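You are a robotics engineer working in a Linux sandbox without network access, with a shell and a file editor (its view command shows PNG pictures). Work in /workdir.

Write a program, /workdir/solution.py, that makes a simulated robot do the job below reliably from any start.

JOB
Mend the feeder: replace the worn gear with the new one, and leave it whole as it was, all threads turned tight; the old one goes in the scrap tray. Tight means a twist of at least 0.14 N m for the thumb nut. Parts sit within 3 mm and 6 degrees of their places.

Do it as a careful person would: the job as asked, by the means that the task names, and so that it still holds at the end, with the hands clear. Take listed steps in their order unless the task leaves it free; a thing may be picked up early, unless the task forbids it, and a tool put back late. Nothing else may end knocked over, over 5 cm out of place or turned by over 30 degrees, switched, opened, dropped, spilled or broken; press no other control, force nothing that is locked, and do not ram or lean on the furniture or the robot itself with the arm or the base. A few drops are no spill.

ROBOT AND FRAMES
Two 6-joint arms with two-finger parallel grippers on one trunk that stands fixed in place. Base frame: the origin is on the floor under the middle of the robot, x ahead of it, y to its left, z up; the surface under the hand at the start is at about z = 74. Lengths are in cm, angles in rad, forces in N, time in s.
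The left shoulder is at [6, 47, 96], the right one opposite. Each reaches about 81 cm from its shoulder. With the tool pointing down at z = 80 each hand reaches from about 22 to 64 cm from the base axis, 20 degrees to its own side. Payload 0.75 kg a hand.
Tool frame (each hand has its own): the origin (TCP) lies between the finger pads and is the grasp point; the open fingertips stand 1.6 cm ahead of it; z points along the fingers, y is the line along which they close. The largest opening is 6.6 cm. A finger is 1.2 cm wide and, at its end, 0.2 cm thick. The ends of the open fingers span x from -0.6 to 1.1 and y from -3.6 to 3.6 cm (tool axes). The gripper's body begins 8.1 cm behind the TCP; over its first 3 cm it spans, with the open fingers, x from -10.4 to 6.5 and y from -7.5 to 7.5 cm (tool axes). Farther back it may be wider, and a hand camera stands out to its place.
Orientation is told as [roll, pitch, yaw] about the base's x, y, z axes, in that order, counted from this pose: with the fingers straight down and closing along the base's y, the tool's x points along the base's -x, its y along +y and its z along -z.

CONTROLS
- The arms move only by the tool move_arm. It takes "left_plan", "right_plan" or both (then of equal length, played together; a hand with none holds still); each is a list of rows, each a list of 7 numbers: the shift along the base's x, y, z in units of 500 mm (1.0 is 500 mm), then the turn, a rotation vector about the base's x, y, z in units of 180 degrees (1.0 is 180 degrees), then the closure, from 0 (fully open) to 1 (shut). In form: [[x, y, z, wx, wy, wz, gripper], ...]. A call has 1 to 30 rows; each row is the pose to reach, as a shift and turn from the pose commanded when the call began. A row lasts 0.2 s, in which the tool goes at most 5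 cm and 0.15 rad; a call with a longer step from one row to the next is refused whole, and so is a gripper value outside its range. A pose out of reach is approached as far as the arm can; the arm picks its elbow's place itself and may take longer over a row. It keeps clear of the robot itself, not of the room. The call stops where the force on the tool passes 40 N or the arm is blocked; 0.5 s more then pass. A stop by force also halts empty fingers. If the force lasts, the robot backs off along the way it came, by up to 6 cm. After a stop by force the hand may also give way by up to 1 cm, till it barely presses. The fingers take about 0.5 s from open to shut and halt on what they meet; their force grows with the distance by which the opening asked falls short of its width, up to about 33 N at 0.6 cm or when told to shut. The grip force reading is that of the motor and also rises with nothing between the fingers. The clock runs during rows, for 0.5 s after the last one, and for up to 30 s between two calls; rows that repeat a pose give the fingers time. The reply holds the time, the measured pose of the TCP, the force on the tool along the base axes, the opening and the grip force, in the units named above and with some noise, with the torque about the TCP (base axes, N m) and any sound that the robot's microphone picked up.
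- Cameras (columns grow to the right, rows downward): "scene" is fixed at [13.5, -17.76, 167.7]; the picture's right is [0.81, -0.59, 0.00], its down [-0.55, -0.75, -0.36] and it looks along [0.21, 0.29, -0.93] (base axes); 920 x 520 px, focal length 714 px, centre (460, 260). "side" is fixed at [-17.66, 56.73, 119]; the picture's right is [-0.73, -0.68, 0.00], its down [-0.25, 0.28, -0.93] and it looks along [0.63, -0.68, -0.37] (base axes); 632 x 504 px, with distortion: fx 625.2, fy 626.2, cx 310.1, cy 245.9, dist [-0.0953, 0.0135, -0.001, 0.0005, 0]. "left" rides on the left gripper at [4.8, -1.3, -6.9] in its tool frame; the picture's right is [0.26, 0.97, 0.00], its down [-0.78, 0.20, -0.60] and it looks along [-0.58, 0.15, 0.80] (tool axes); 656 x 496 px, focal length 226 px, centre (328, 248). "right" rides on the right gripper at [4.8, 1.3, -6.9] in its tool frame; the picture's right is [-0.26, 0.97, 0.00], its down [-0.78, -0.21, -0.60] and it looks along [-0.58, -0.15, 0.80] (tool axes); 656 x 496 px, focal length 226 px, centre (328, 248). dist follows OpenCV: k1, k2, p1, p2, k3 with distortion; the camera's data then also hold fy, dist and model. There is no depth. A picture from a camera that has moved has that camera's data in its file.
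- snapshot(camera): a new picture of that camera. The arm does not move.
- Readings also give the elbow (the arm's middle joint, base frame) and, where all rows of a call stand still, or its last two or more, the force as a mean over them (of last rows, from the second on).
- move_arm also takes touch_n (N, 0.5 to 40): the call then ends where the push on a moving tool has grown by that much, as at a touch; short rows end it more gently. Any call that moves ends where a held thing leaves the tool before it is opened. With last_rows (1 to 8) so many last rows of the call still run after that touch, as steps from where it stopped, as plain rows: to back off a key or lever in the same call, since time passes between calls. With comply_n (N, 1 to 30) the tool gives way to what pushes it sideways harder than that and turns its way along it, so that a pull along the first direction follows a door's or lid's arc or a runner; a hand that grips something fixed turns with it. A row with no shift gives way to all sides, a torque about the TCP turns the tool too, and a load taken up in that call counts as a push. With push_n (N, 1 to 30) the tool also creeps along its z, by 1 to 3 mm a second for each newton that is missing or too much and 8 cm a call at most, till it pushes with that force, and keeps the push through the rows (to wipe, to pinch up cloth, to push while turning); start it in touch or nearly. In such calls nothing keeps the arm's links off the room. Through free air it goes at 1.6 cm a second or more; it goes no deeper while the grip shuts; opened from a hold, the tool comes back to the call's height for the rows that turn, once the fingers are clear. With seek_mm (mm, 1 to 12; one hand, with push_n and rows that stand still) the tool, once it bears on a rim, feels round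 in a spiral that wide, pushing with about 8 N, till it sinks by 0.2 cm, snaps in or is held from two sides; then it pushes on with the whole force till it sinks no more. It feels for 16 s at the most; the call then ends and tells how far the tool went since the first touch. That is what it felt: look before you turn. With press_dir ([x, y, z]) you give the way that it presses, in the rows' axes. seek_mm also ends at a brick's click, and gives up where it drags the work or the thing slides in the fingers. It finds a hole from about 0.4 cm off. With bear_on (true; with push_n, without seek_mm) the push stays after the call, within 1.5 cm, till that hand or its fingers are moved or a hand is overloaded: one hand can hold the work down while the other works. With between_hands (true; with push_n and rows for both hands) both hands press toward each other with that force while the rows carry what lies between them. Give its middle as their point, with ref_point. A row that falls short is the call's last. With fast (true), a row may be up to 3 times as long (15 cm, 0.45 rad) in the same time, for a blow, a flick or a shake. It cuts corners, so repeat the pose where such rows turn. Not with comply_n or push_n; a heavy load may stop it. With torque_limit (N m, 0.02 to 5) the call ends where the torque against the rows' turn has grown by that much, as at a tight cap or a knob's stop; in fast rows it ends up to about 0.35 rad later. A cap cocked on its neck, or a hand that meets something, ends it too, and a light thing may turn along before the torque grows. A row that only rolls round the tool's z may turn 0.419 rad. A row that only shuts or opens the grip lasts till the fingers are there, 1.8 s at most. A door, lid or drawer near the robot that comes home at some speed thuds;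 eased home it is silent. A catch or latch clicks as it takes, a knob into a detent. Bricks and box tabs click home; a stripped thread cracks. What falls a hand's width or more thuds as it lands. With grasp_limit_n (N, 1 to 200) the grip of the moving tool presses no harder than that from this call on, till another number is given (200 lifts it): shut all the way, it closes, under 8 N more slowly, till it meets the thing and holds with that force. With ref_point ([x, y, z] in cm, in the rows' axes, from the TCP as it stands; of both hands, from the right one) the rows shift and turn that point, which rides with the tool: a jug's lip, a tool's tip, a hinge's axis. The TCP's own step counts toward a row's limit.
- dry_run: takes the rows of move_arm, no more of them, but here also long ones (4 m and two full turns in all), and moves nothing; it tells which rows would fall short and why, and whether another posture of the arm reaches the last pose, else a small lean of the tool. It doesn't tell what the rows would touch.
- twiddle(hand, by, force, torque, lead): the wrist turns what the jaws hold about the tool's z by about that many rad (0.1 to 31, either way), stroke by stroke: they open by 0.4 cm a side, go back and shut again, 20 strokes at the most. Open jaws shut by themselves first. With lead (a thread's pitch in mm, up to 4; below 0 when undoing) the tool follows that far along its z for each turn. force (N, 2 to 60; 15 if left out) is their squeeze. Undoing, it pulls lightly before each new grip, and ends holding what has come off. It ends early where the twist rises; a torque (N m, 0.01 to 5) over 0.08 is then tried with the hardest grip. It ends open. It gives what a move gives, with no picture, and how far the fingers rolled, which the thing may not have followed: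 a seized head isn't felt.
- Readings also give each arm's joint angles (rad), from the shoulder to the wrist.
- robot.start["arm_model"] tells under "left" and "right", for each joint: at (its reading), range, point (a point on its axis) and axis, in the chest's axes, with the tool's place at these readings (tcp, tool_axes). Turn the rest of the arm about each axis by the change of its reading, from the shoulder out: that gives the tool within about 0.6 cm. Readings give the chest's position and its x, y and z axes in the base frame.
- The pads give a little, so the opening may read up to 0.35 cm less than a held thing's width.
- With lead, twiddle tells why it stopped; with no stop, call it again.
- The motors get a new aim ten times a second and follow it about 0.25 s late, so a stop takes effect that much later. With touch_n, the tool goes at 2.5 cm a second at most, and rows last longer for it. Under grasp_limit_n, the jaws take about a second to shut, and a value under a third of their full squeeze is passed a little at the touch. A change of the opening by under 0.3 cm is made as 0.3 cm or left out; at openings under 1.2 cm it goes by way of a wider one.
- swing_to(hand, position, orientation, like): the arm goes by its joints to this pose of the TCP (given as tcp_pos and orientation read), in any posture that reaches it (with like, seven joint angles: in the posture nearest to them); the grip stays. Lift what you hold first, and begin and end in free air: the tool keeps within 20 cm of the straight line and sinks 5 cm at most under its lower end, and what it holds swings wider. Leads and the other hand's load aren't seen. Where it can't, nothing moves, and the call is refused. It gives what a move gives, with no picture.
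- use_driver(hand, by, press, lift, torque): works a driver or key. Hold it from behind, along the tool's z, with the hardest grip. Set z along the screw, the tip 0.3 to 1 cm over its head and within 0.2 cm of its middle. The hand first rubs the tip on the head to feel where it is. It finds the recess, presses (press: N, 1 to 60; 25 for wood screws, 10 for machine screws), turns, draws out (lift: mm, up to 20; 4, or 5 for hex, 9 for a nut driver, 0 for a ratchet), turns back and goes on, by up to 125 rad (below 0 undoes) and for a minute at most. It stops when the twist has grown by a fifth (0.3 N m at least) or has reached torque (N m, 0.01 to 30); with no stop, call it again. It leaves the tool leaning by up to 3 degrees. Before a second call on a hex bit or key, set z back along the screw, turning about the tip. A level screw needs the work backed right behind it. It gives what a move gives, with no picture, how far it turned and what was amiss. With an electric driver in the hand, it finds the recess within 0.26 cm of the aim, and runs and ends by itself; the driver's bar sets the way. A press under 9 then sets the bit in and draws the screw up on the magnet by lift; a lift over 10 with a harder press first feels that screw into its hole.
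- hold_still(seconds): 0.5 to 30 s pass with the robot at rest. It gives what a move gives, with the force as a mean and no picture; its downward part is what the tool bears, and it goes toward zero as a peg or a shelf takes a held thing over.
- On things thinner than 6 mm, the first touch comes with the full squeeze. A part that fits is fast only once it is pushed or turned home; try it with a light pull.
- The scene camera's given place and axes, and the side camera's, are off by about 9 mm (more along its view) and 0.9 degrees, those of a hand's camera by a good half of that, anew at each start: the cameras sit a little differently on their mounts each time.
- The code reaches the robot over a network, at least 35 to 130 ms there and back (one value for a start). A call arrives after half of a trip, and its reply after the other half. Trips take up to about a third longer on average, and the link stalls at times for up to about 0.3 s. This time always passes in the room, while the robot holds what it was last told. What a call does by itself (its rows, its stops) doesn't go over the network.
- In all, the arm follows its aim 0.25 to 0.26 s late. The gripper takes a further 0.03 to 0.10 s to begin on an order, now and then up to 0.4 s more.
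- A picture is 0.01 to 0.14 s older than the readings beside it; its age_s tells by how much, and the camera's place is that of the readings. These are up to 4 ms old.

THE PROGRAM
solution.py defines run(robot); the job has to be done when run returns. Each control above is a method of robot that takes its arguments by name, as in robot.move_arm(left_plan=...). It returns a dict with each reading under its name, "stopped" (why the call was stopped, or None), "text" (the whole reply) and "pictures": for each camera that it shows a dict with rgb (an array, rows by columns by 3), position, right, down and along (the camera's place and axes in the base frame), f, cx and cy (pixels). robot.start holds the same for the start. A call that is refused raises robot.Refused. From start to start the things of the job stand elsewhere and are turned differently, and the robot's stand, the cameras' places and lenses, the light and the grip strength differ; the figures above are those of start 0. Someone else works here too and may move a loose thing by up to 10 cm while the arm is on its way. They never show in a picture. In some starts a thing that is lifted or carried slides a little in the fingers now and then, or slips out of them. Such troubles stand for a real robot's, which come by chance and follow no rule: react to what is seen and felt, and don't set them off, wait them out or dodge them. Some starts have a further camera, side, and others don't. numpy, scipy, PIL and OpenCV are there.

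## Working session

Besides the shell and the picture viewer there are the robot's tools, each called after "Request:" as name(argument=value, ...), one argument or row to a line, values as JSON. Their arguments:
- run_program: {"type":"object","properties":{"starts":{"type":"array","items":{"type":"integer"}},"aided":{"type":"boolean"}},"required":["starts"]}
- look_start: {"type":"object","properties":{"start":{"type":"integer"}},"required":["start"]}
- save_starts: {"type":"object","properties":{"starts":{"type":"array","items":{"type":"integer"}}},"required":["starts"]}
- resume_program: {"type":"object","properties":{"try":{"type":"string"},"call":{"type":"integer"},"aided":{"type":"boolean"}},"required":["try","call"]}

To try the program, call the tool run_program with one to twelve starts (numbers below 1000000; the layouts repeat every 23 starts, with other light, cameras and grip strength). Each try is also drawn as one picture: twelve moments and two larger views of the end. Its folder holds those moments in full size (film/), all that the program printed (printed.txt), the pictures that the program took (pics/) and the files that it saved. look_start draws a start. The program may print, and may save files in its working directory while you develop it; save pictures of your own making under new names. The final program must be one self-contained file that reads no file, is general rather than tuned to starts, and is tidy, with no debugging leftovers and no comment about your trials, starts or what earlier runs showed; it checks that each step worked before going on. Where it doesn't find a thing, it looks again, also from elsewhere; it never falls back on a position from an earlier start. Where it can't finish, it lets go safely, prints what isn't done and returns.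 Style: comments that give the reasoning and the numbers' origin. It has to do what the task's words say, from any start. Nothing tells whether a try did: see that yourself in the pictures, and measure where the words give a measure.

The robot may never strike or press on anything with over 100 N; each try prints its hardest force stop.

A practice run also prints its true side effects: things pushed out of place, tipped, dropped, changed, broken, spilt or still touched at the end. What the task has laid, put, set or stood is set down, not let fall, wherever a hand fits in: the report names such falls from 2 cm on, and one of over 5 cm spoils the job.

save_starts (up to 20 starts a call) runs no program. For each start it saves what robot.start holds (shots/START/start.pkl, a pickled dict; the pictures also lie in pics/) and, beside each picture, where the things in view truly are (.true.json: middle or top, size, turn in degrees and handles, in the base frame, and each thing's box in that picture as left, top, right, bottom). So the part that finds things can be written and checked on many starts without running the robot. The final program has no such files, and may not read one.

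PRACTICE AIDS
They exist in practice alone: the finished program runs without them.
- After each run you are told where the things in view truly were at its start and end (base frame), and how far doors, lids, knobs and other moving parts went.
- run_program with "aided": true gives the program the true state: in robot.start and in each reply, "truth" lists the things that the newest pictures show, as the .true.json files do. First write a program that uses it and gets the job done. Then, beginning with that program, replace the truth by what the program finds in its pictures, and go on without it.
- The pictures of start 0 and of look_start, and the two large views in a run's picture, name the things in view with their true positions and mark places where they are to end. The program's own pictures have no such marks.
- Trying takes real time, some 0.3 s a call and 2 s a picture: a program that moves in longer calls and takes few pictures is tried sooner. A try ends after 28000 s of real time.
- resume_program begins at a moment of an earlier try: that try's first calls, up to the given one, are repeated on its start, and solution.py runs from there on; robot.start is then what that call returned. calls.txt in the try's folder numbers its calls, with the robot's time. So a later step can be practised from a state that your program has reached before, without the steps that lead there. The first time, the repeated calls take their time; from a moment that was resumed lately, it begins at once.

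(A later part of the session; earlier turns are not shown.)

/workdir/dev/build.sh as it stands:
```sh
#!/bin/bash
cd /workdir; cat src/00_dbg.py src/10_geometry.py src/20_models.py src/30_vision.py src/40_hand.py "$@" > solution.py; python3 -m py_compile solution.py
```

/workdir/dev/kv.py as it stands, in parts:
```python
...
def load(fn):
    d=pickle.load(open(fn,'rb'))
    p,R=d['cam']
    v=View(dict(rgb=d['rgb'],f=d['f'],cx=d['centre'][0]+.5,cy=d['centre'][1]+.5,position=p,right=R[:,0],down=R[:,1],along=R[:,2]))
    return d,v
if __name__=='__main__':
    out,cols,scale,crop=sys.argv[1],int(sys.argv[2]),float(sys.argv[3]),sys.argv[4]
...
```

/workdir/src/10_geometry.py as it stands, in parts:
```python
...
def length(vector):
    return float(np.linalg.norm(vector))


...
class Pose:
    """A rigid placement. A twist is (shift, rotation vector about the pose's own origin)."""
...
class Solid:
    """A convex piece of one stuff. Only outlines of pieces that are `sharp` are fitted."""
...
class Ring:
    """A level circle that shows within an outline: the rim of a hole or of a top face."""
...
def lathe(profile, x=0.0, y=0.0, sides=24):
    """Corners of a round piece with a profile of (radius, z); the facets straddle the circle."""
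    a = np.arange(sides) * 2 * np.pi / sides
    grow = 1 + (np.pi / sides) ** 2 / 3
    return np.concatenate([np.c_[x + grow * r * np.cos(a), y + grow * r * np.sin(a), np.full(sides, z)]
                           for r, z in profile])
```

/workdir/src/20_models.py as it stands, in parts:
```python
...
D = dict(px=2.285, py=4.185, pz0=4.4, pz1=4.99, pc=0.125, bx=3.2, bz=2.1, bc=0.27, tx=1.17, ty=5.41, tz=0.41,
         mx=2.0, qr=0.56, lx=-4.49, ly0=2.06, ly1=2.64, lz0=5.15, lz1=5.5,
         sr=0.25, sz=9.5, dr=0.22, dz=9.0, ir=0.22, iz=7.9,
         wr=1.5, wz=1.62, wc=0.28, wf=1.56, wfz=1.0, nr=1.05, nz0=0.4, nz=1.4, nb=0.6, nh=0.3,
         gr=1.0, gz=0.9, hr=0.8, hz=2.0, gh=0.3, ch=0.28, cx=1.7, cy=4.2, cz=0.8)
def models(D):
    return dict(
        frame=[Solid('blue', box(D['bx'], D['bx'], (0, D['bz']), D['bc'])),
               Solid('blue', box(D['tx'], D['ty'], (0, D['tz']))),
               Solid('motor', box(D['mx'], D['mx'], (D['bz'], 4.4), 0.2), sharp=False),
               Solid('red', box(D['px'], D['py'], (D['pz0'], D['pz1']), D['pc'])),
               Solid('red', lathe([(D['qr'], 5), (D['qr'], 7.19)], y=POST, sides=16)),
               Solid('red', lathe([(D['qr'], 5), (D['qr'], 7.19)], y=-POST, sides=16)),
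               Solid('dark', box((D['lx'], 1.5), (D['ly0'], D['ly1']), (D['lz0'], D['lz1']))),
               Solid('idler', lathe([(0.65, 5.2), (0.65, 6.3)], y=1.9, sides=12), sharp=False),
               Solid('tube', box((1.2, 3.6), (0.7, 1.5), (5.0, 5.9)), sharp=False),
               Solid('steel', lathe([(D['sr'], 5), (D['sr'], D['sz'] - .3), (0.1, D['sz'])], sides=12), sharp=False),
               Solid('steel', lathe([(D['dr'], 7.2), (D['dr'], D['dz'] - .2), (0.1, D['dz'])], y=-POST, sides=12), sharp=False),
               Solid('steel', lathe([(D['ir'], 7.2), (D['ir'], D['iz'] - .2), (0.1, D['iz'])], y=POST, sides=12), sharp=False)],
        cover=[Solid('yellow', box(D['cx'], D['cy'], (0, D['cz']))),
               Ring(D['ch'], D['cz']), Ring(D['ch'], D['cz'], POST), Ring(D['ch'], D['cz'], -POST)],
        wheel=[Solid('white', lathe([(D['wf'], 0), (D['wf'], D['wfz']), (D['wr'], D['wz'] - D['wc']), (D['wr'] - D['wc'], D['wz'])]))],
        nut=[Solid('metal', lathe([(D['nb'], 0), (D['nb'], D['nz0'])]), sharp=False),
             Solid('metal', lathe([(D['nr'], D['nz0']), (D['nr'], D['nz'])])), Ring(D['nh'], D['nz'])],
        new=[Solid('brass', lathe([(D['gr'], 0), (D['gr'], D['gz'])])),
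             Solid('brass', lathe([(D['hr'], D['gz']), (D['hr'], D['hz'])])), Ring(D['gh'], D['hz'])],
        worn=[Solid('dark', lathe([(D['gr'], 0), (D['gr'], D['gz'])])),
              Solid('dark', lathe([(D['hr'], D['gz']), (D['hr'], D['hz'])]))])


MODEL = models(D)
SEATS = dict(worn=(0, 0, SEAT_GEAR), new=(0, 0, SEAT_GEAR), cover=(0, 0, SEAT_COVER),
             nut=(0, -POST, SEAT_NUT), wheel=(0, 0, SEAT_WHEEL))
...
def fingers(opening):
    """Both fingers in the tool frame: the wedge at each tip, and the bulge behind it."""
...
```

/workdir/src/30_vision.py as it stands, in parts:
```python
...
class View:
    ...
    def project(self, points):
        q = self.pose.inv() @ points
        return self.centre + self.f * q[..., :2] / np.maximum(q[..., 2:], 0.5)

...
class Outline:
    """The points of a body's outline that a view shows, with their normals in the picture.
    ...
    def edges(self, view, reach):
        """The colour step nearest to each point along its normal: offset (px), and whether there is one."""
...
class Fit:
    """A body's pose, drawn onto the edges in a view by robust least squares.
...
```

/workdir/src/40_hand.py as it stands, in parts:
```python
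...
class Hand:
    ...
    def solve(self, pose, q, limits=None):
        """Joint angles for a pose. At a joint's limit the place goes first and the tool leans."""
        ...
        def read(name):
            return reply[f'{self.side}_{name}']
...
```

View /workdir/v/a.png

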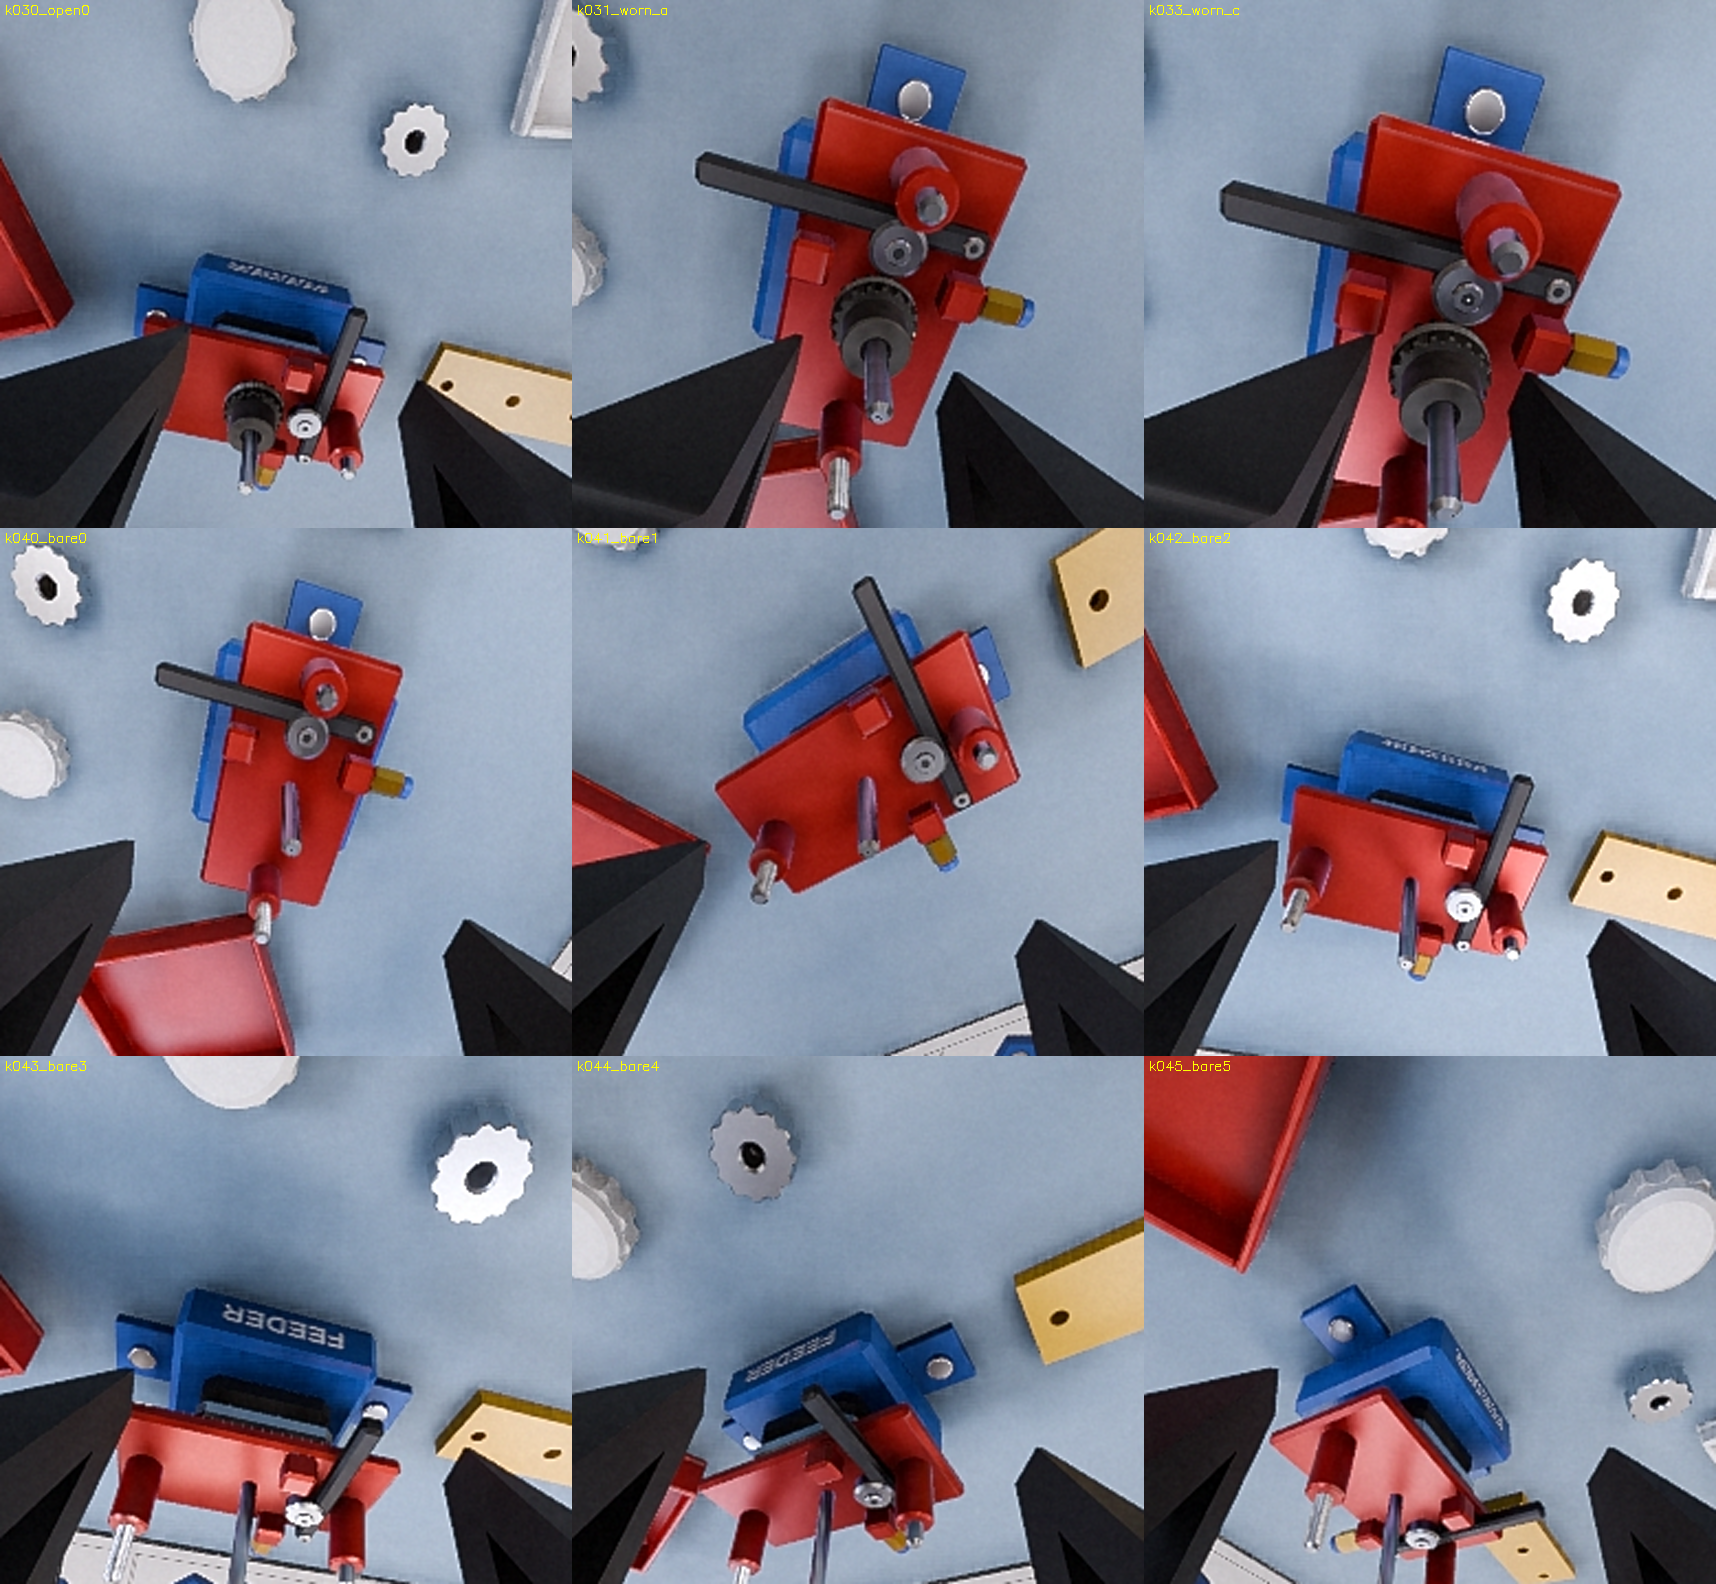

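View /workdir/v/b.png

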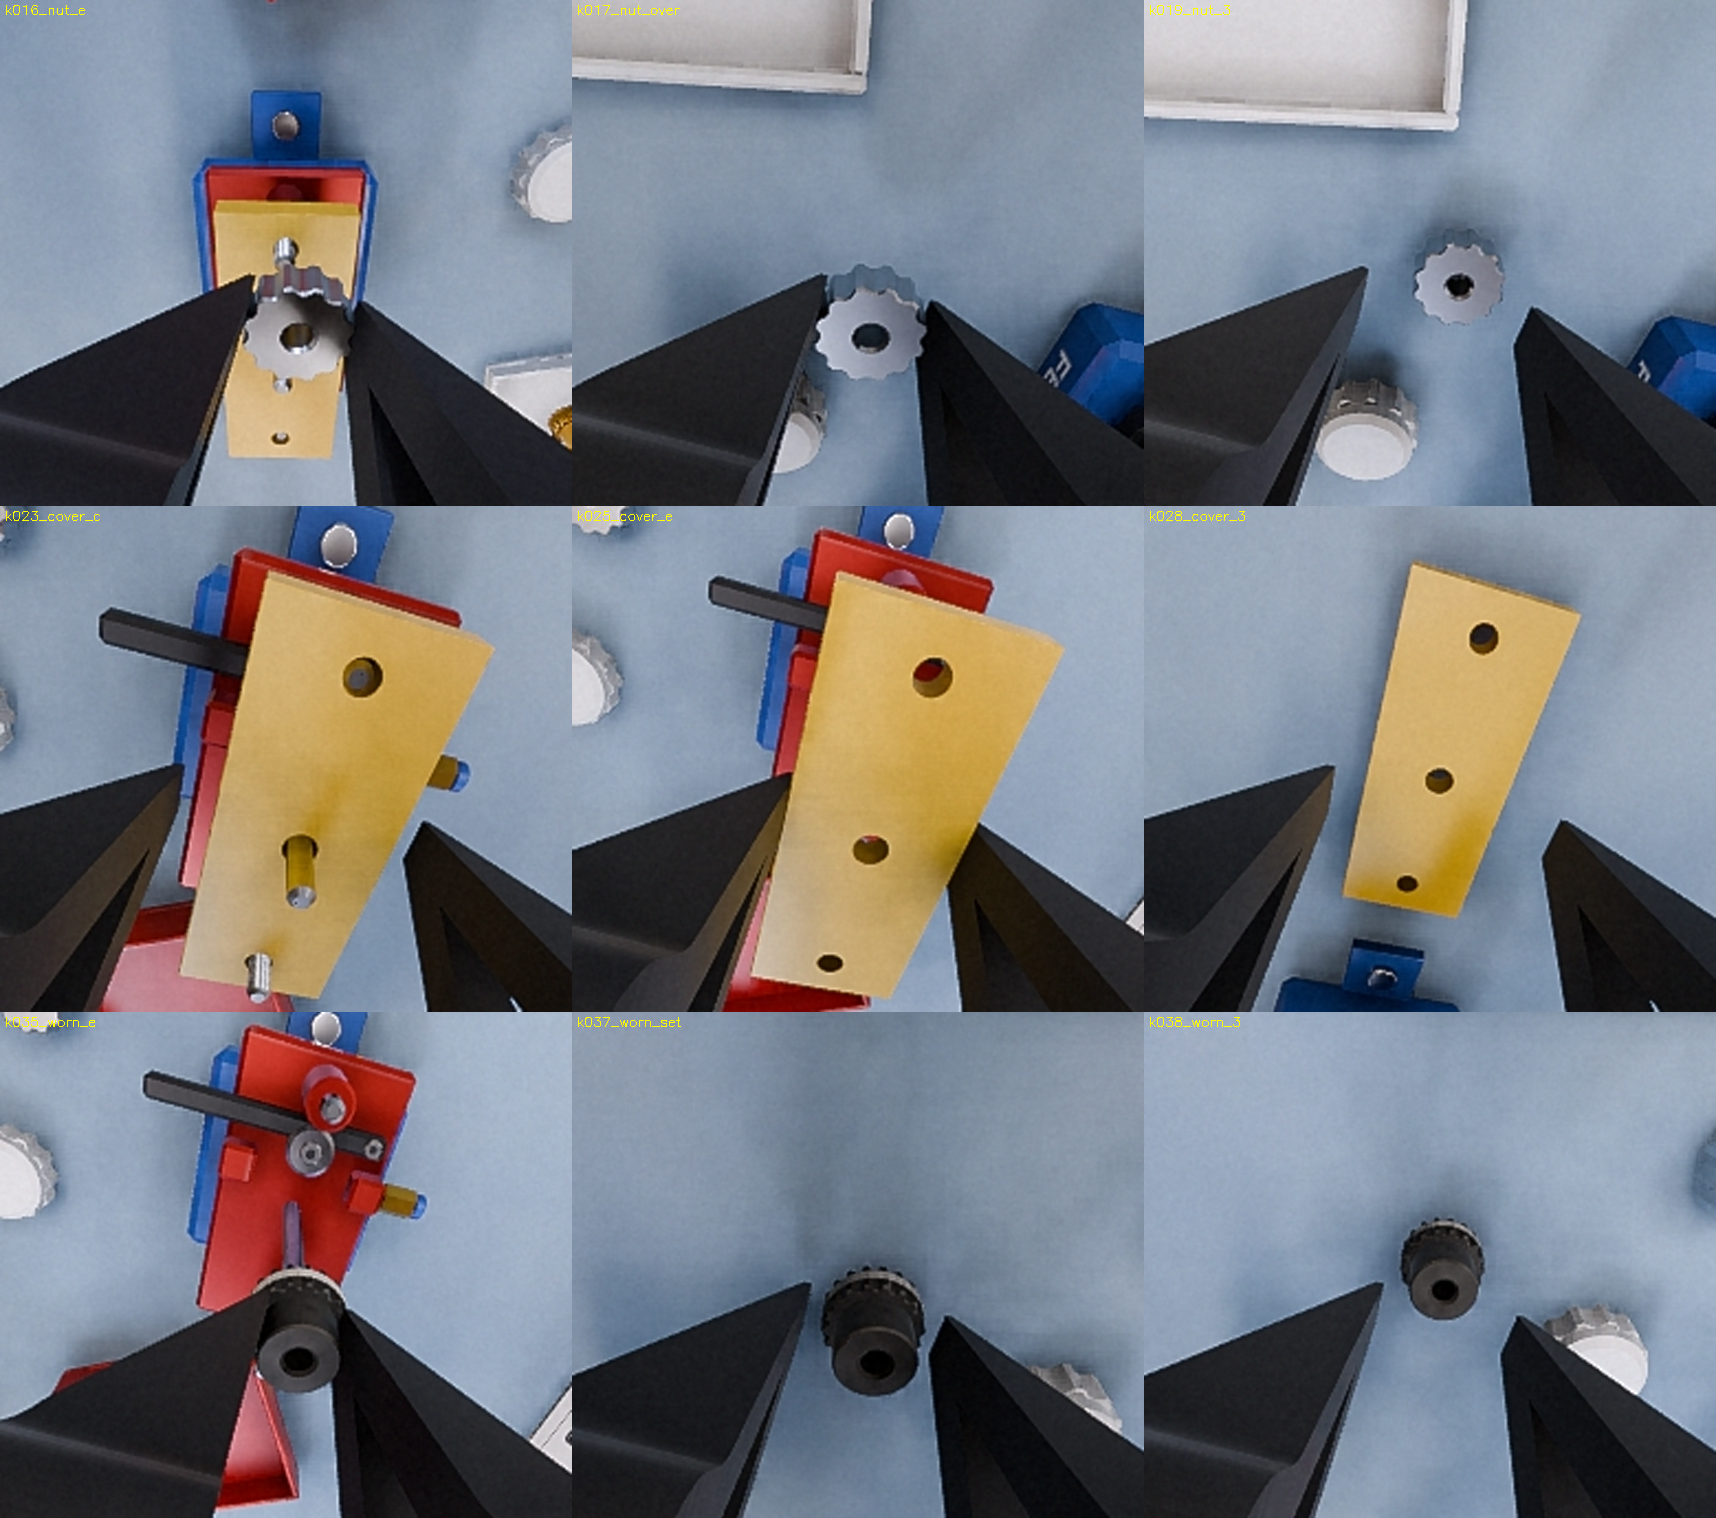

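```bash
cd /workdir && R=runs/008_start6; OV=1 python3 dev/kv.py v/a.png 3 3.2 235,95,415,305 $R/*worn_c* $R/*bare1* $R/*bare2* $R/*cover_c* $R/*nut_e* $R/*wheel_e* ; cat dev/ba.py; cat dev/t4.py
```

```text
from vis0 import *
from PIL import Image
def sheet(cams,Ms,out,cols=3,sc=3,h=100,centre=(0,0,5.)):
    ims=[]
    for i,cam in enumerate(cams):
        M=Ms(cam) if callable(Ms) else Ms
        c=cam.proj(np.array(centre)).astype(int); c=np.clip(c,h,[656-h,496-h])
        ims.append(draw(cam,M,(c[0]-h,c[1]-h,c[0]+h,c[1]+h),sc))
    while len(ims)%cols: ims.append(ims[0]*0)
    Image.fromarray(np.vstack([np.hstack(ims[i:i+cols]) for i in range(0,len(ims),cols)])).save(out)
def bundle(cams,model,par,free,radii=(4,3,2,2,1.5,1.5),skip=('fluted',)):
    par=dict(par)
    for r in radii:
        H=np.eye(len(free))*1.0; g=np.zeros(len(free)); st=[]; allE=[]
        cache={}
        for cam in cams:
            key=getattr(cam,'state','whole')
            if key not in cache: cache[key]=(model(par,key),[model({**par,k:par[k]+1e-3},key) for k in free])
            M,Md=cache[key]
            S=samples(cam,M); P=pts3(M,S); d,gr=find(cam,S,r); q=S['p']+d[:,None]*S['n']
            def res(x,P=P): return ((cam.proj(P,Rot.from_rotvec(x[:3]).as_matrix()@cam.R,cam.t+x[3:])-q)*S['n']).sum(1)
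            e=res(np.zeros(6)); J=np.array([(res(np.eye(6)[i]*1e-4)-e)/1e-4 for i in range(6)]).T
            K=np.array([(res(np.zeros(6),pts3(m,S))-e)/1e-3 for m in Md]).T
            w=(gr>0)*~np.isin(S['mi'],skip)/(1+(e/(0.4*r))**2)
            A=J.T@(w[:,None]*J)+np.diag([100]*3+[.5]*3); B=J.T@(w[:,None]*K); a=J.T@(w*e)
            Ai=np.linalg.inv(A); H+=K.T@(w[:,None]*K)-B.T@Ai@B; g+=K.T@(w*e)-B.T@Ai@a
            st.append((Ai,B,a)); allE.append(e[w>0])
        dp=-np.linalg.solve(H,g)*1.3
        for k,v in zip(free,dp): par[k]+=v
        for cam,(Ai,B,a) in zip(cams,st):
            x=-Ai@(a+B@dp); cam.R=Rot.from_rotvec(x[:3]).as_matrix()@cam.R; cam.t=cam.t+x[3:]
        e=np.concatenate(allE); print(r,'med',np.median(np.abs(e)).round(3),'in',np.mean(np.abs(e)<.7).round(3))
    print({k:round(float(par[k]),3) for k in free})
    return par
import sys,glob; sys.path.insert(0,'dev')
from vis0 import *
from xlib import ori2R
from scipy.optimize import least_squares
from PIL import Image
def nominal(side):
    sg=1 if side=='left' else -1
    R=np.array([[0.2562*sg,0.9666,0],[-0.7755,0.2055*sg,-0.597],[-0.577,0.153*sg,0.8023]]).T
    return Rot.from_matrix(R).as_matrix(),np.array([4.8,-1.3*sg,-6.9])
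FP=dict(xa=-0.55,xb=0.55,y0=0.0,t=0.15,fx=-0.6,fy=0.0,ox=1.6,oy=1.3,nx=1.6,ny=0.0)
def finger(p,w,sg):
    h=w/2+p['y0']; z=-1.0
    V=np.array([[p['xa'],h,1.6],[p['xb'],h,1.6],[p['xb'],h+p['t'],1.6],[p['xa'],h+p['t'],1.6],
       [p['fx'],h+p['fy'],z],[p['nx'],h+p['ny'],z],[p['ox'],h+p['oy'],z],[p['fx'],h+p['oy'],z]])
    return V*[1,sg,1]
groups=[]
for s,side in((0,'left'),(2,'left'),(7,'right'),(13,'right')):
    G=[]
    for i in range(5):
        cam,d=load(f'runs/004_start{s}/x_f{i}.pkl'); cam.w=d['last'][side+'_width']; G.append(cam)
    groups.append((side,s,G))
for s in range(23):
    d=pickle.load(open(f'shots/{s}/start.pkl','rb'))
    for side in('left','right'):
        cam=Cam(d['pictures'][side]); cam.w=d[side+'_width']; groups.append((side,s,[cam]))
def fsamples(cam,p):
    M=[('f',finger(p,cam.w,1)),('f',finger(p,cam.w,-1))]
    S=samples(cam,M,step=2.0); P=pts3(M,S); ok=P[:,2]>-0.6
    return M,{k:v[ok] for k,v in S.items()}
def ffind(cam,S,r):
    s,P=profile(cam.img,S['p'],S['n'],r+1.5); P=P.max(2)
    G=(P[:,3:]-P[:,:-3]); s=(s[3:]+s[:-3])/2
    pk=(G[:,1:-1]>=G[:,:-2])&(G[:,1:-1]>G[:,2:])
    sc=np.where(pk,np.minimum(G[:,1:-1],60)*np.exp(-0.5*(s[1:-1]/r)**2),0)
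    j=sc.argmax(1)+1; i=np.arange(len(j)); g0,g1,g2=G[i,j-1],G[i,j],G[i,j+1]
    return s[j]+0.25*(g0-g2)/np.minimum(g0-2*g1+g2,-1e-3),np.where(sc.max(1)>20,g1,0)
X=[]
for side,s,G in groups:
    R,t=nominal(side); cam=G[0]; cam.R=R
    M=[('f',finger(FP,cam.w,1)),('f',finger(FP,cam.w,-1))]
    D=np.clip((75-cv2.GaussianBlur(cam.img.max(2),(0,0),1))/20,-1,1).astype(np.float32)
    best=(-1e9,)
    for dz in np.arange(-.8,.81,.2):
        cam.t=t+R[:,2]*dz; lab=(labels(cam,M)<255).astype(np.float32)
        T=(lab-cv2.GaussianBlur(lab,(0,0),4)); yy,xx=np.mgrid[:496,:656]
        tips=cam.proj(np.array([[0,3.3,1.6],[0,-3.3,1.6]]))
        T*=np.min([np.hypot(xx-a,yy-b) for a,b in tips],0)<40
        r=cv2.matchTemplate(D[100:330,150:510],T[130:300,180:480],cv2.TM_CCORR)/np.abs(T).sum(); j=np.unravel_index(r.argmax(),r.shape)
        if r[j]>best[0]: best=(r[j],cam.t-(R[:,0]*(j[1]-30)+R[:,1]*(j[0]-30))*(9.6-dz)/cam.f)
    X.append(np.r_[0,0,0,best[1]-t])
p=dict(FP); free=['xa','xb','y0','t','fx','fy','ox','oy']
for r in(8,8,6,6,4,4,3,3,2,2,2,1.5,1.5,1.5):
    H=np.eye(len(free))*1.; g=np.zeros(len(free)); st=[]; EE=[]
    for (side,s,G),x0 in zip(groups,X):
        R,t=nominal(side); A=np.diag([1/.006**2]*3+[1/.3**2]*3)*0.5; a=A@x0; B=np.zeros((6,len(free)))
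        for cam in G:
            cam.R=Rot.from_rotvec(x0[:3]).as_matrix()@R; cam.t=t+x0[3:]
            M,S=fsamples(cam,p); P=pts3(M,S); d,gr=ffind(cam,S,r); q=S['p']+d[:,None]*S['n']
            def res(x,P=P): return ((cam.proj(P,Rot.from_rotvec(x[:3]).as_matrix()@cam.R,cam.t+x[3:])-q)*S['n']).sum(1)
            e=res(np.zeros(6)); J=np.array([(res(np.eye(6)[i]*1e-4)-e)/1e-4 for i in range(6)]).T
            K=np.array([(res(np.zeros(6),pts3([('f',finger({**p,k:p[k]+1e-3},cam.w,sg)) for sg in(1,-1)],S))-e)/1e-3 for k in free]).T
            w=(gr>0)/(1+(e/(0.4*r))**2)
            A=A+J.T@(w[:,None]*J); B+=J.T@(w[:,None]*K); a=a+J.T@(w*e); H+=K.T@(w[:,None]*K); g+=K.T@(w*e); EE.append(e[w>0])
        Ai=np.linalg.inv(A); H-=B.T@Ai@B; g-=B.T@Ai@a; st.append((Ai,B,a))
    dp=-np.linalg.solve(H,g)
    for k,v in zip(free,dp): p[k]+=v
    X=[x-Ai@(a+B@dp) for x,(Ai,B,a) in zip(X,st)]
    e=np.concatenate(EE); print(r,np.median(np.abs(e)).round(3),np.mean(np.abs(e)<.7).round(3),{k:round(float(p[k]),3) for k in free})
X=np.array(X); X[:,:3]=np.degrees(X[:,:3]); print(X[:4].round(2)); print(X[4:10].round(2)); print(X[4::2].mean(0).round(2),X[5::2].mean(0).round(2),X[4:].std(0).round(2))
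pickle.dump((X,p),open('/tmp/fing.pkl','wb'))
ims=[draw(c,None,(220,170,440,290),4,S=fsamples(c,p)[1],gamma=.5) for c in (groups[0][2][0],groups[0][2][3],groups[2][2][0],groups[2][2][2])]
Image.fromarray(np.vstack([np.hstack(ims[:2]),np.hstack(ims[2:])])).save('v/m.png')
```

View /workdir/v/a.png

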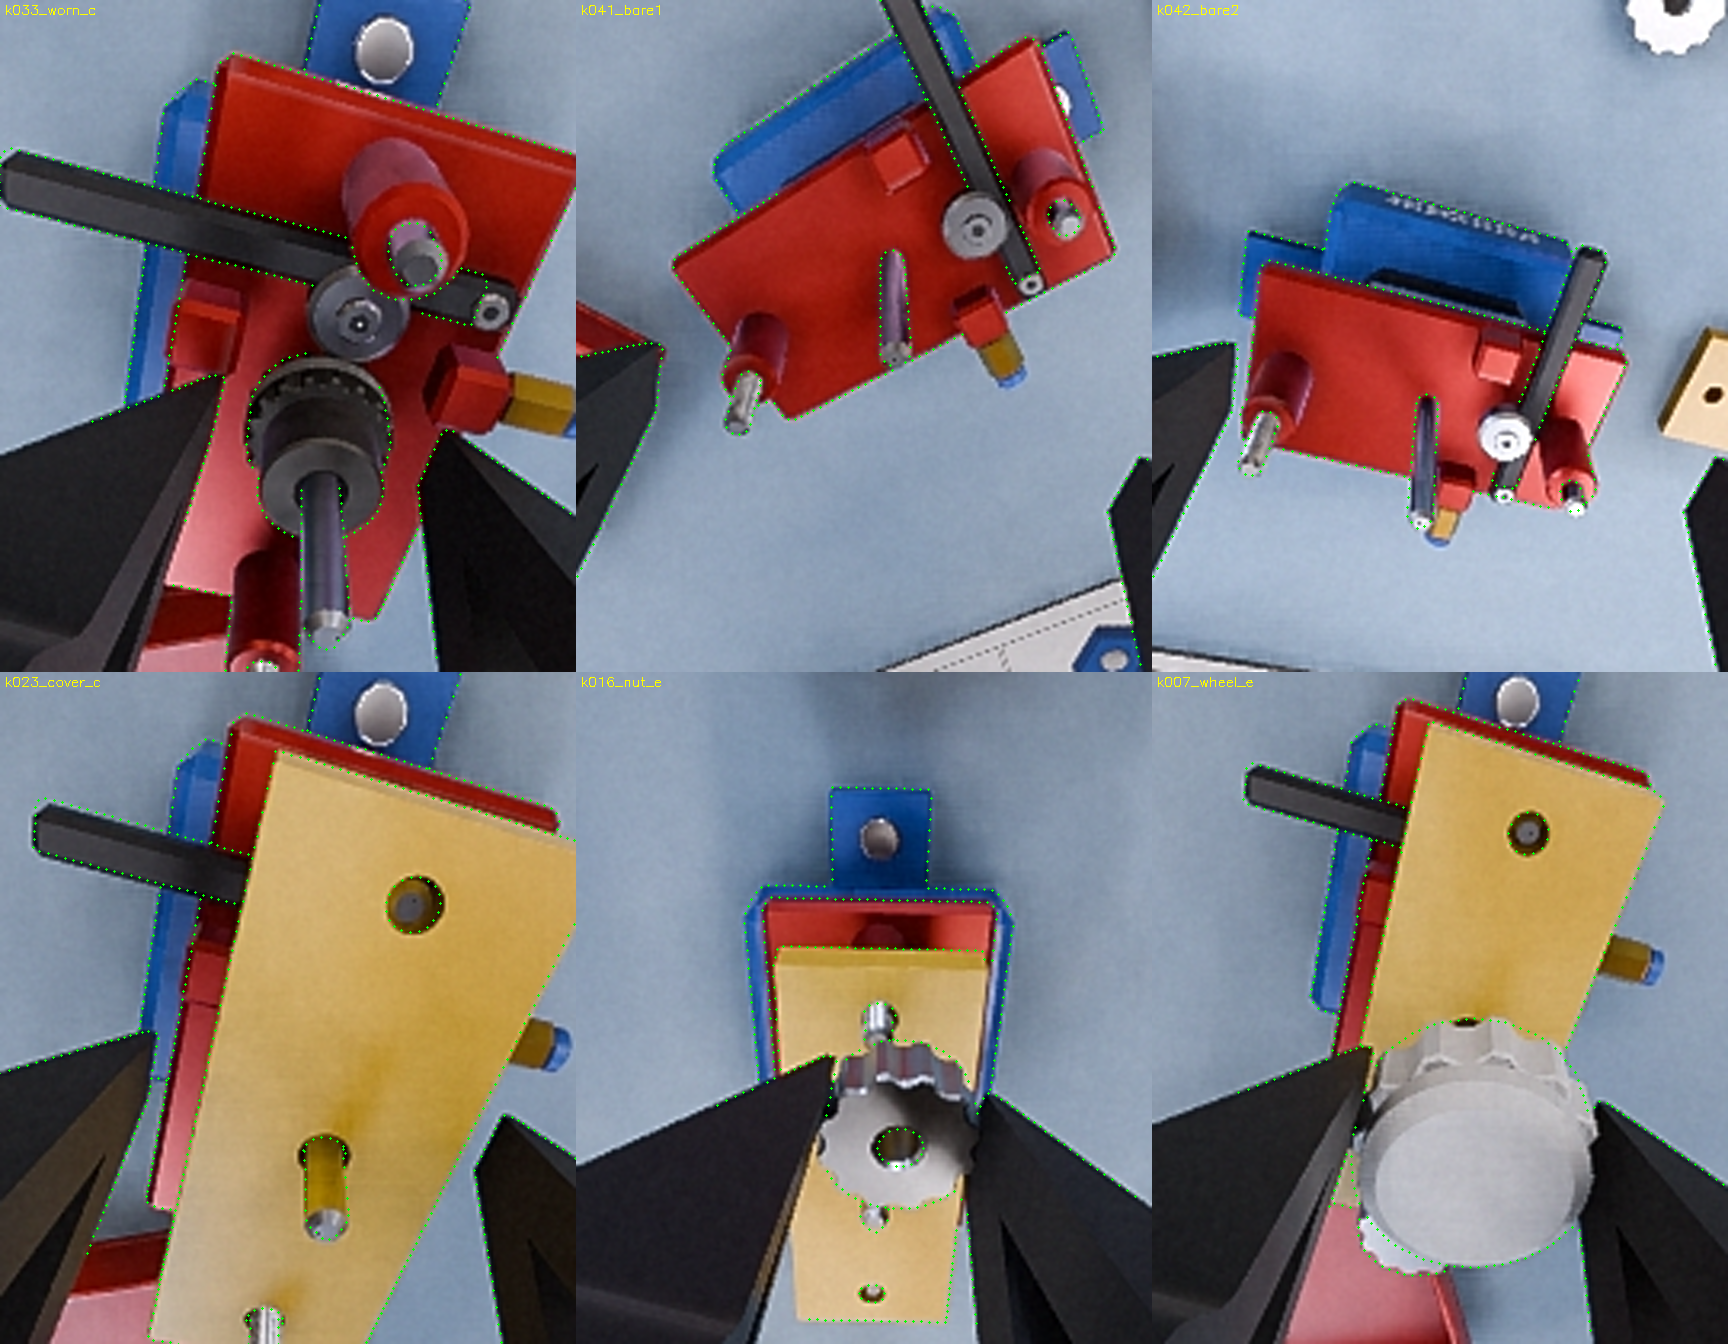

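```bash
cd /workdir && python3 - <<'EOF'
s=open('src/20_models.py').read()
s=s.replace("""Solid('metal', lathe([(D['nr'], D['nz0']), (D['nr'], D['nz'])])), Ring(D['nh'], D['nz'])],""","""Solid('metal', lathe([(D['nr'], D['nz0']), (D['nr'], D['nz'])])), Ring(D['nh'], D['nz']), Ring(D['nr2'], D['nz'])],""")
s=s.replace("nr=1.05,","nr=1.05, nr2=1.05,")
s=s.replace("""Solid('dark', lathe([(D['hr'], D['gz']), (D['hr'], D['hz'])]))])""","""Solid('dark', lathe([(D['hr'], D['gz']), (D['hr'], D['hz'])]))])""")
open('src/20_models.py','w').write(s)
EOF
cat > dev/dims.py <<'EOF'
import sys,glob; sys.path.insert(0,'/workdir/dev')
from kv import *
def pts(model,src):
    solids=[s for s in model if isinstance(s,Solid)]; rings=[s for s in model if isinstance(s,Ring)]
    out=[]
    for k,a,b,s in src:
        if k>=0: P=solids[int(k)].points; out.append(P[int(a)]*(1-s)+P[int(b)]*s)
        else: r=rings[int(a)]; out.append(r.centre+r.radius*np.array([np.cos(b),np.sin(b),0]))
    return np.array(out)
def tagged(D,name):
    M=models(D)[name]
    for i,r in enumerate(s for s in M if isinstance(s,Ring)): r.tag=i
    if name=='frame': M=[Solid(s.stuff,s.points,s.stuff=='steel') for s in M]
    return M
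def fit(name,free,files,D):
    V=[]
    for fn in files:
        d,v=load(fn)
        if name!='frame' and name not in d['on']: continue
        F=Pose(*d['F']); tool=Pose(*d['tool'])
        if length(tool.p-F.p)>18: continue
        frame=MODEL['frame']+[Solid(s.stuff,s.points+SEATS[n],s.sharp and n=='cover') for n in d['on'] for s in MODEL[n] if isinstance(s,Solid)]
        oth=[(fingers(d['width']),tool)]+([(MODEL[d['held']],tool@Pose(*d['grip']))] if d['held'] else [])
        f=Fit(v,frame,F,F,[.1]*3+[.01]*3,oth,(2,1.5))
        if f.share<.9 or f.count<150: continue
        F=f.pose
        V.append((v,F if name=='frame' else F@Pose(SEATS[name]),oth+([(MODEL['frame'],F)] if name!='frame' else [])+[(MODEL[n],F@Pose(SEATS[n])) for n in d['on'] if n!=name]))
    for r in (3,3,2,2,2,1.5):
        M=tagged(D,name); Md=[tagged({**D,k:D[k]+1e-3},name) for k in free]; H=np.eye(len(free))*30; g=0; E=[]
        for v,P,oth in V:
            o=Outline(v,M,P,oth,2.0)
            if len(o.points)<5: continue
            d,ok=o.edges(v,r); K=np.array([((v.project(P@pts(m,o.source))-o.pixels)*o.normals).sum(1)/1e-3 for m in Md]).T
            w=ok/(1+(d/(0.5*r))**2); H=H+K.T@(w[:,None]*K); g=g+K.T@(w*d); E.append(d[ok])
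        for k,x in zip(free,np.linalg.solve(H,g)): D[k]+=x
    E=np.concatenate(E); print(name,len(V),np.median(np.abs(E)).round(2),np.mean(np.abs(E)<1).round(2),{k:round(float(D[k]),3) for k in free})
if __name__=='__main__':
    files=sorted(glob.glob('runs/008_start6/k*.pkl')+glob.glob('runs/007_start6/k*.pkl')[:14])
    fit('wheel',['wr','wz','wc','wf','wfz'],files,D)
    fit('nut',['nr','nr2','nz0','nh','nz'],files,D)
    fit('cover',['cx','cy','cz','ch'],files,D)
    fit('worn',['gr','gz','hr','hz'],files,D)
    fit('frame',['sr','sz','dr','dz','ir','iz'],files,D)
EOF
python3 dev/dims.py; python3 - <<'EOF'
import pickle,numpy as np
for f in ('runs/009_start6/rec.pkl','runs/008_start6/rec.pkl'):
    R=[r for r in pickle.load(open(f,'rb')) if r['side']=='left' and np.linalg.norm(r['p'][:2]-[46,9])<4]
    X=np.array([[(r['command']-r['q'])[1]*1e3,(r['command']-r['q'])[2]*1e3,r['F'][:2]@(r['p'][:2]-[6,47])/np.linalg.norm(r['p'][:2]-[6,47]),1] for r in R]); y=np.array([r['F'][2] for r in R])
    a=np.linalg.lstsq(X,y,rcond=None)[0]; print(a,(X@a-y).std())
EOF
```

```text
wheel 10 0.32 0.79 {'wr': 1.45, 'wz': 1.537, 'wc': 0.103, 'wf': 1.545, 'wfz': 0.62}
nut 19 0.51 0.84 {'nr': 1.065, 'nr2': 1.03, 'nz0': 0.438, 'nh': 0.278, 'nz': 1.356}
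cover 27 0.13 0.99 {'cx': 1.699, 'cy': 4.204, 'cz': 0.795, 'ch': 0.295}
worn 36 0.4 0.81 {'gr': 1.014, 'gz': 0.882, 'hr': 0.792, 'hz': 1.971}
frame 46 0.38 0.9 {'sr': 0.242, 'sz': 9.466, 'dr': 0.235, 'dz': 8.967, 'ir': 0.244, 'iz': 7.918}
[0.18549727 0.09887816 0.10982342 4.49057211] 0.2944110785716425
[0.19130926 0.1708096  0.12352918 4.30605681] 1.8880961953740878
```

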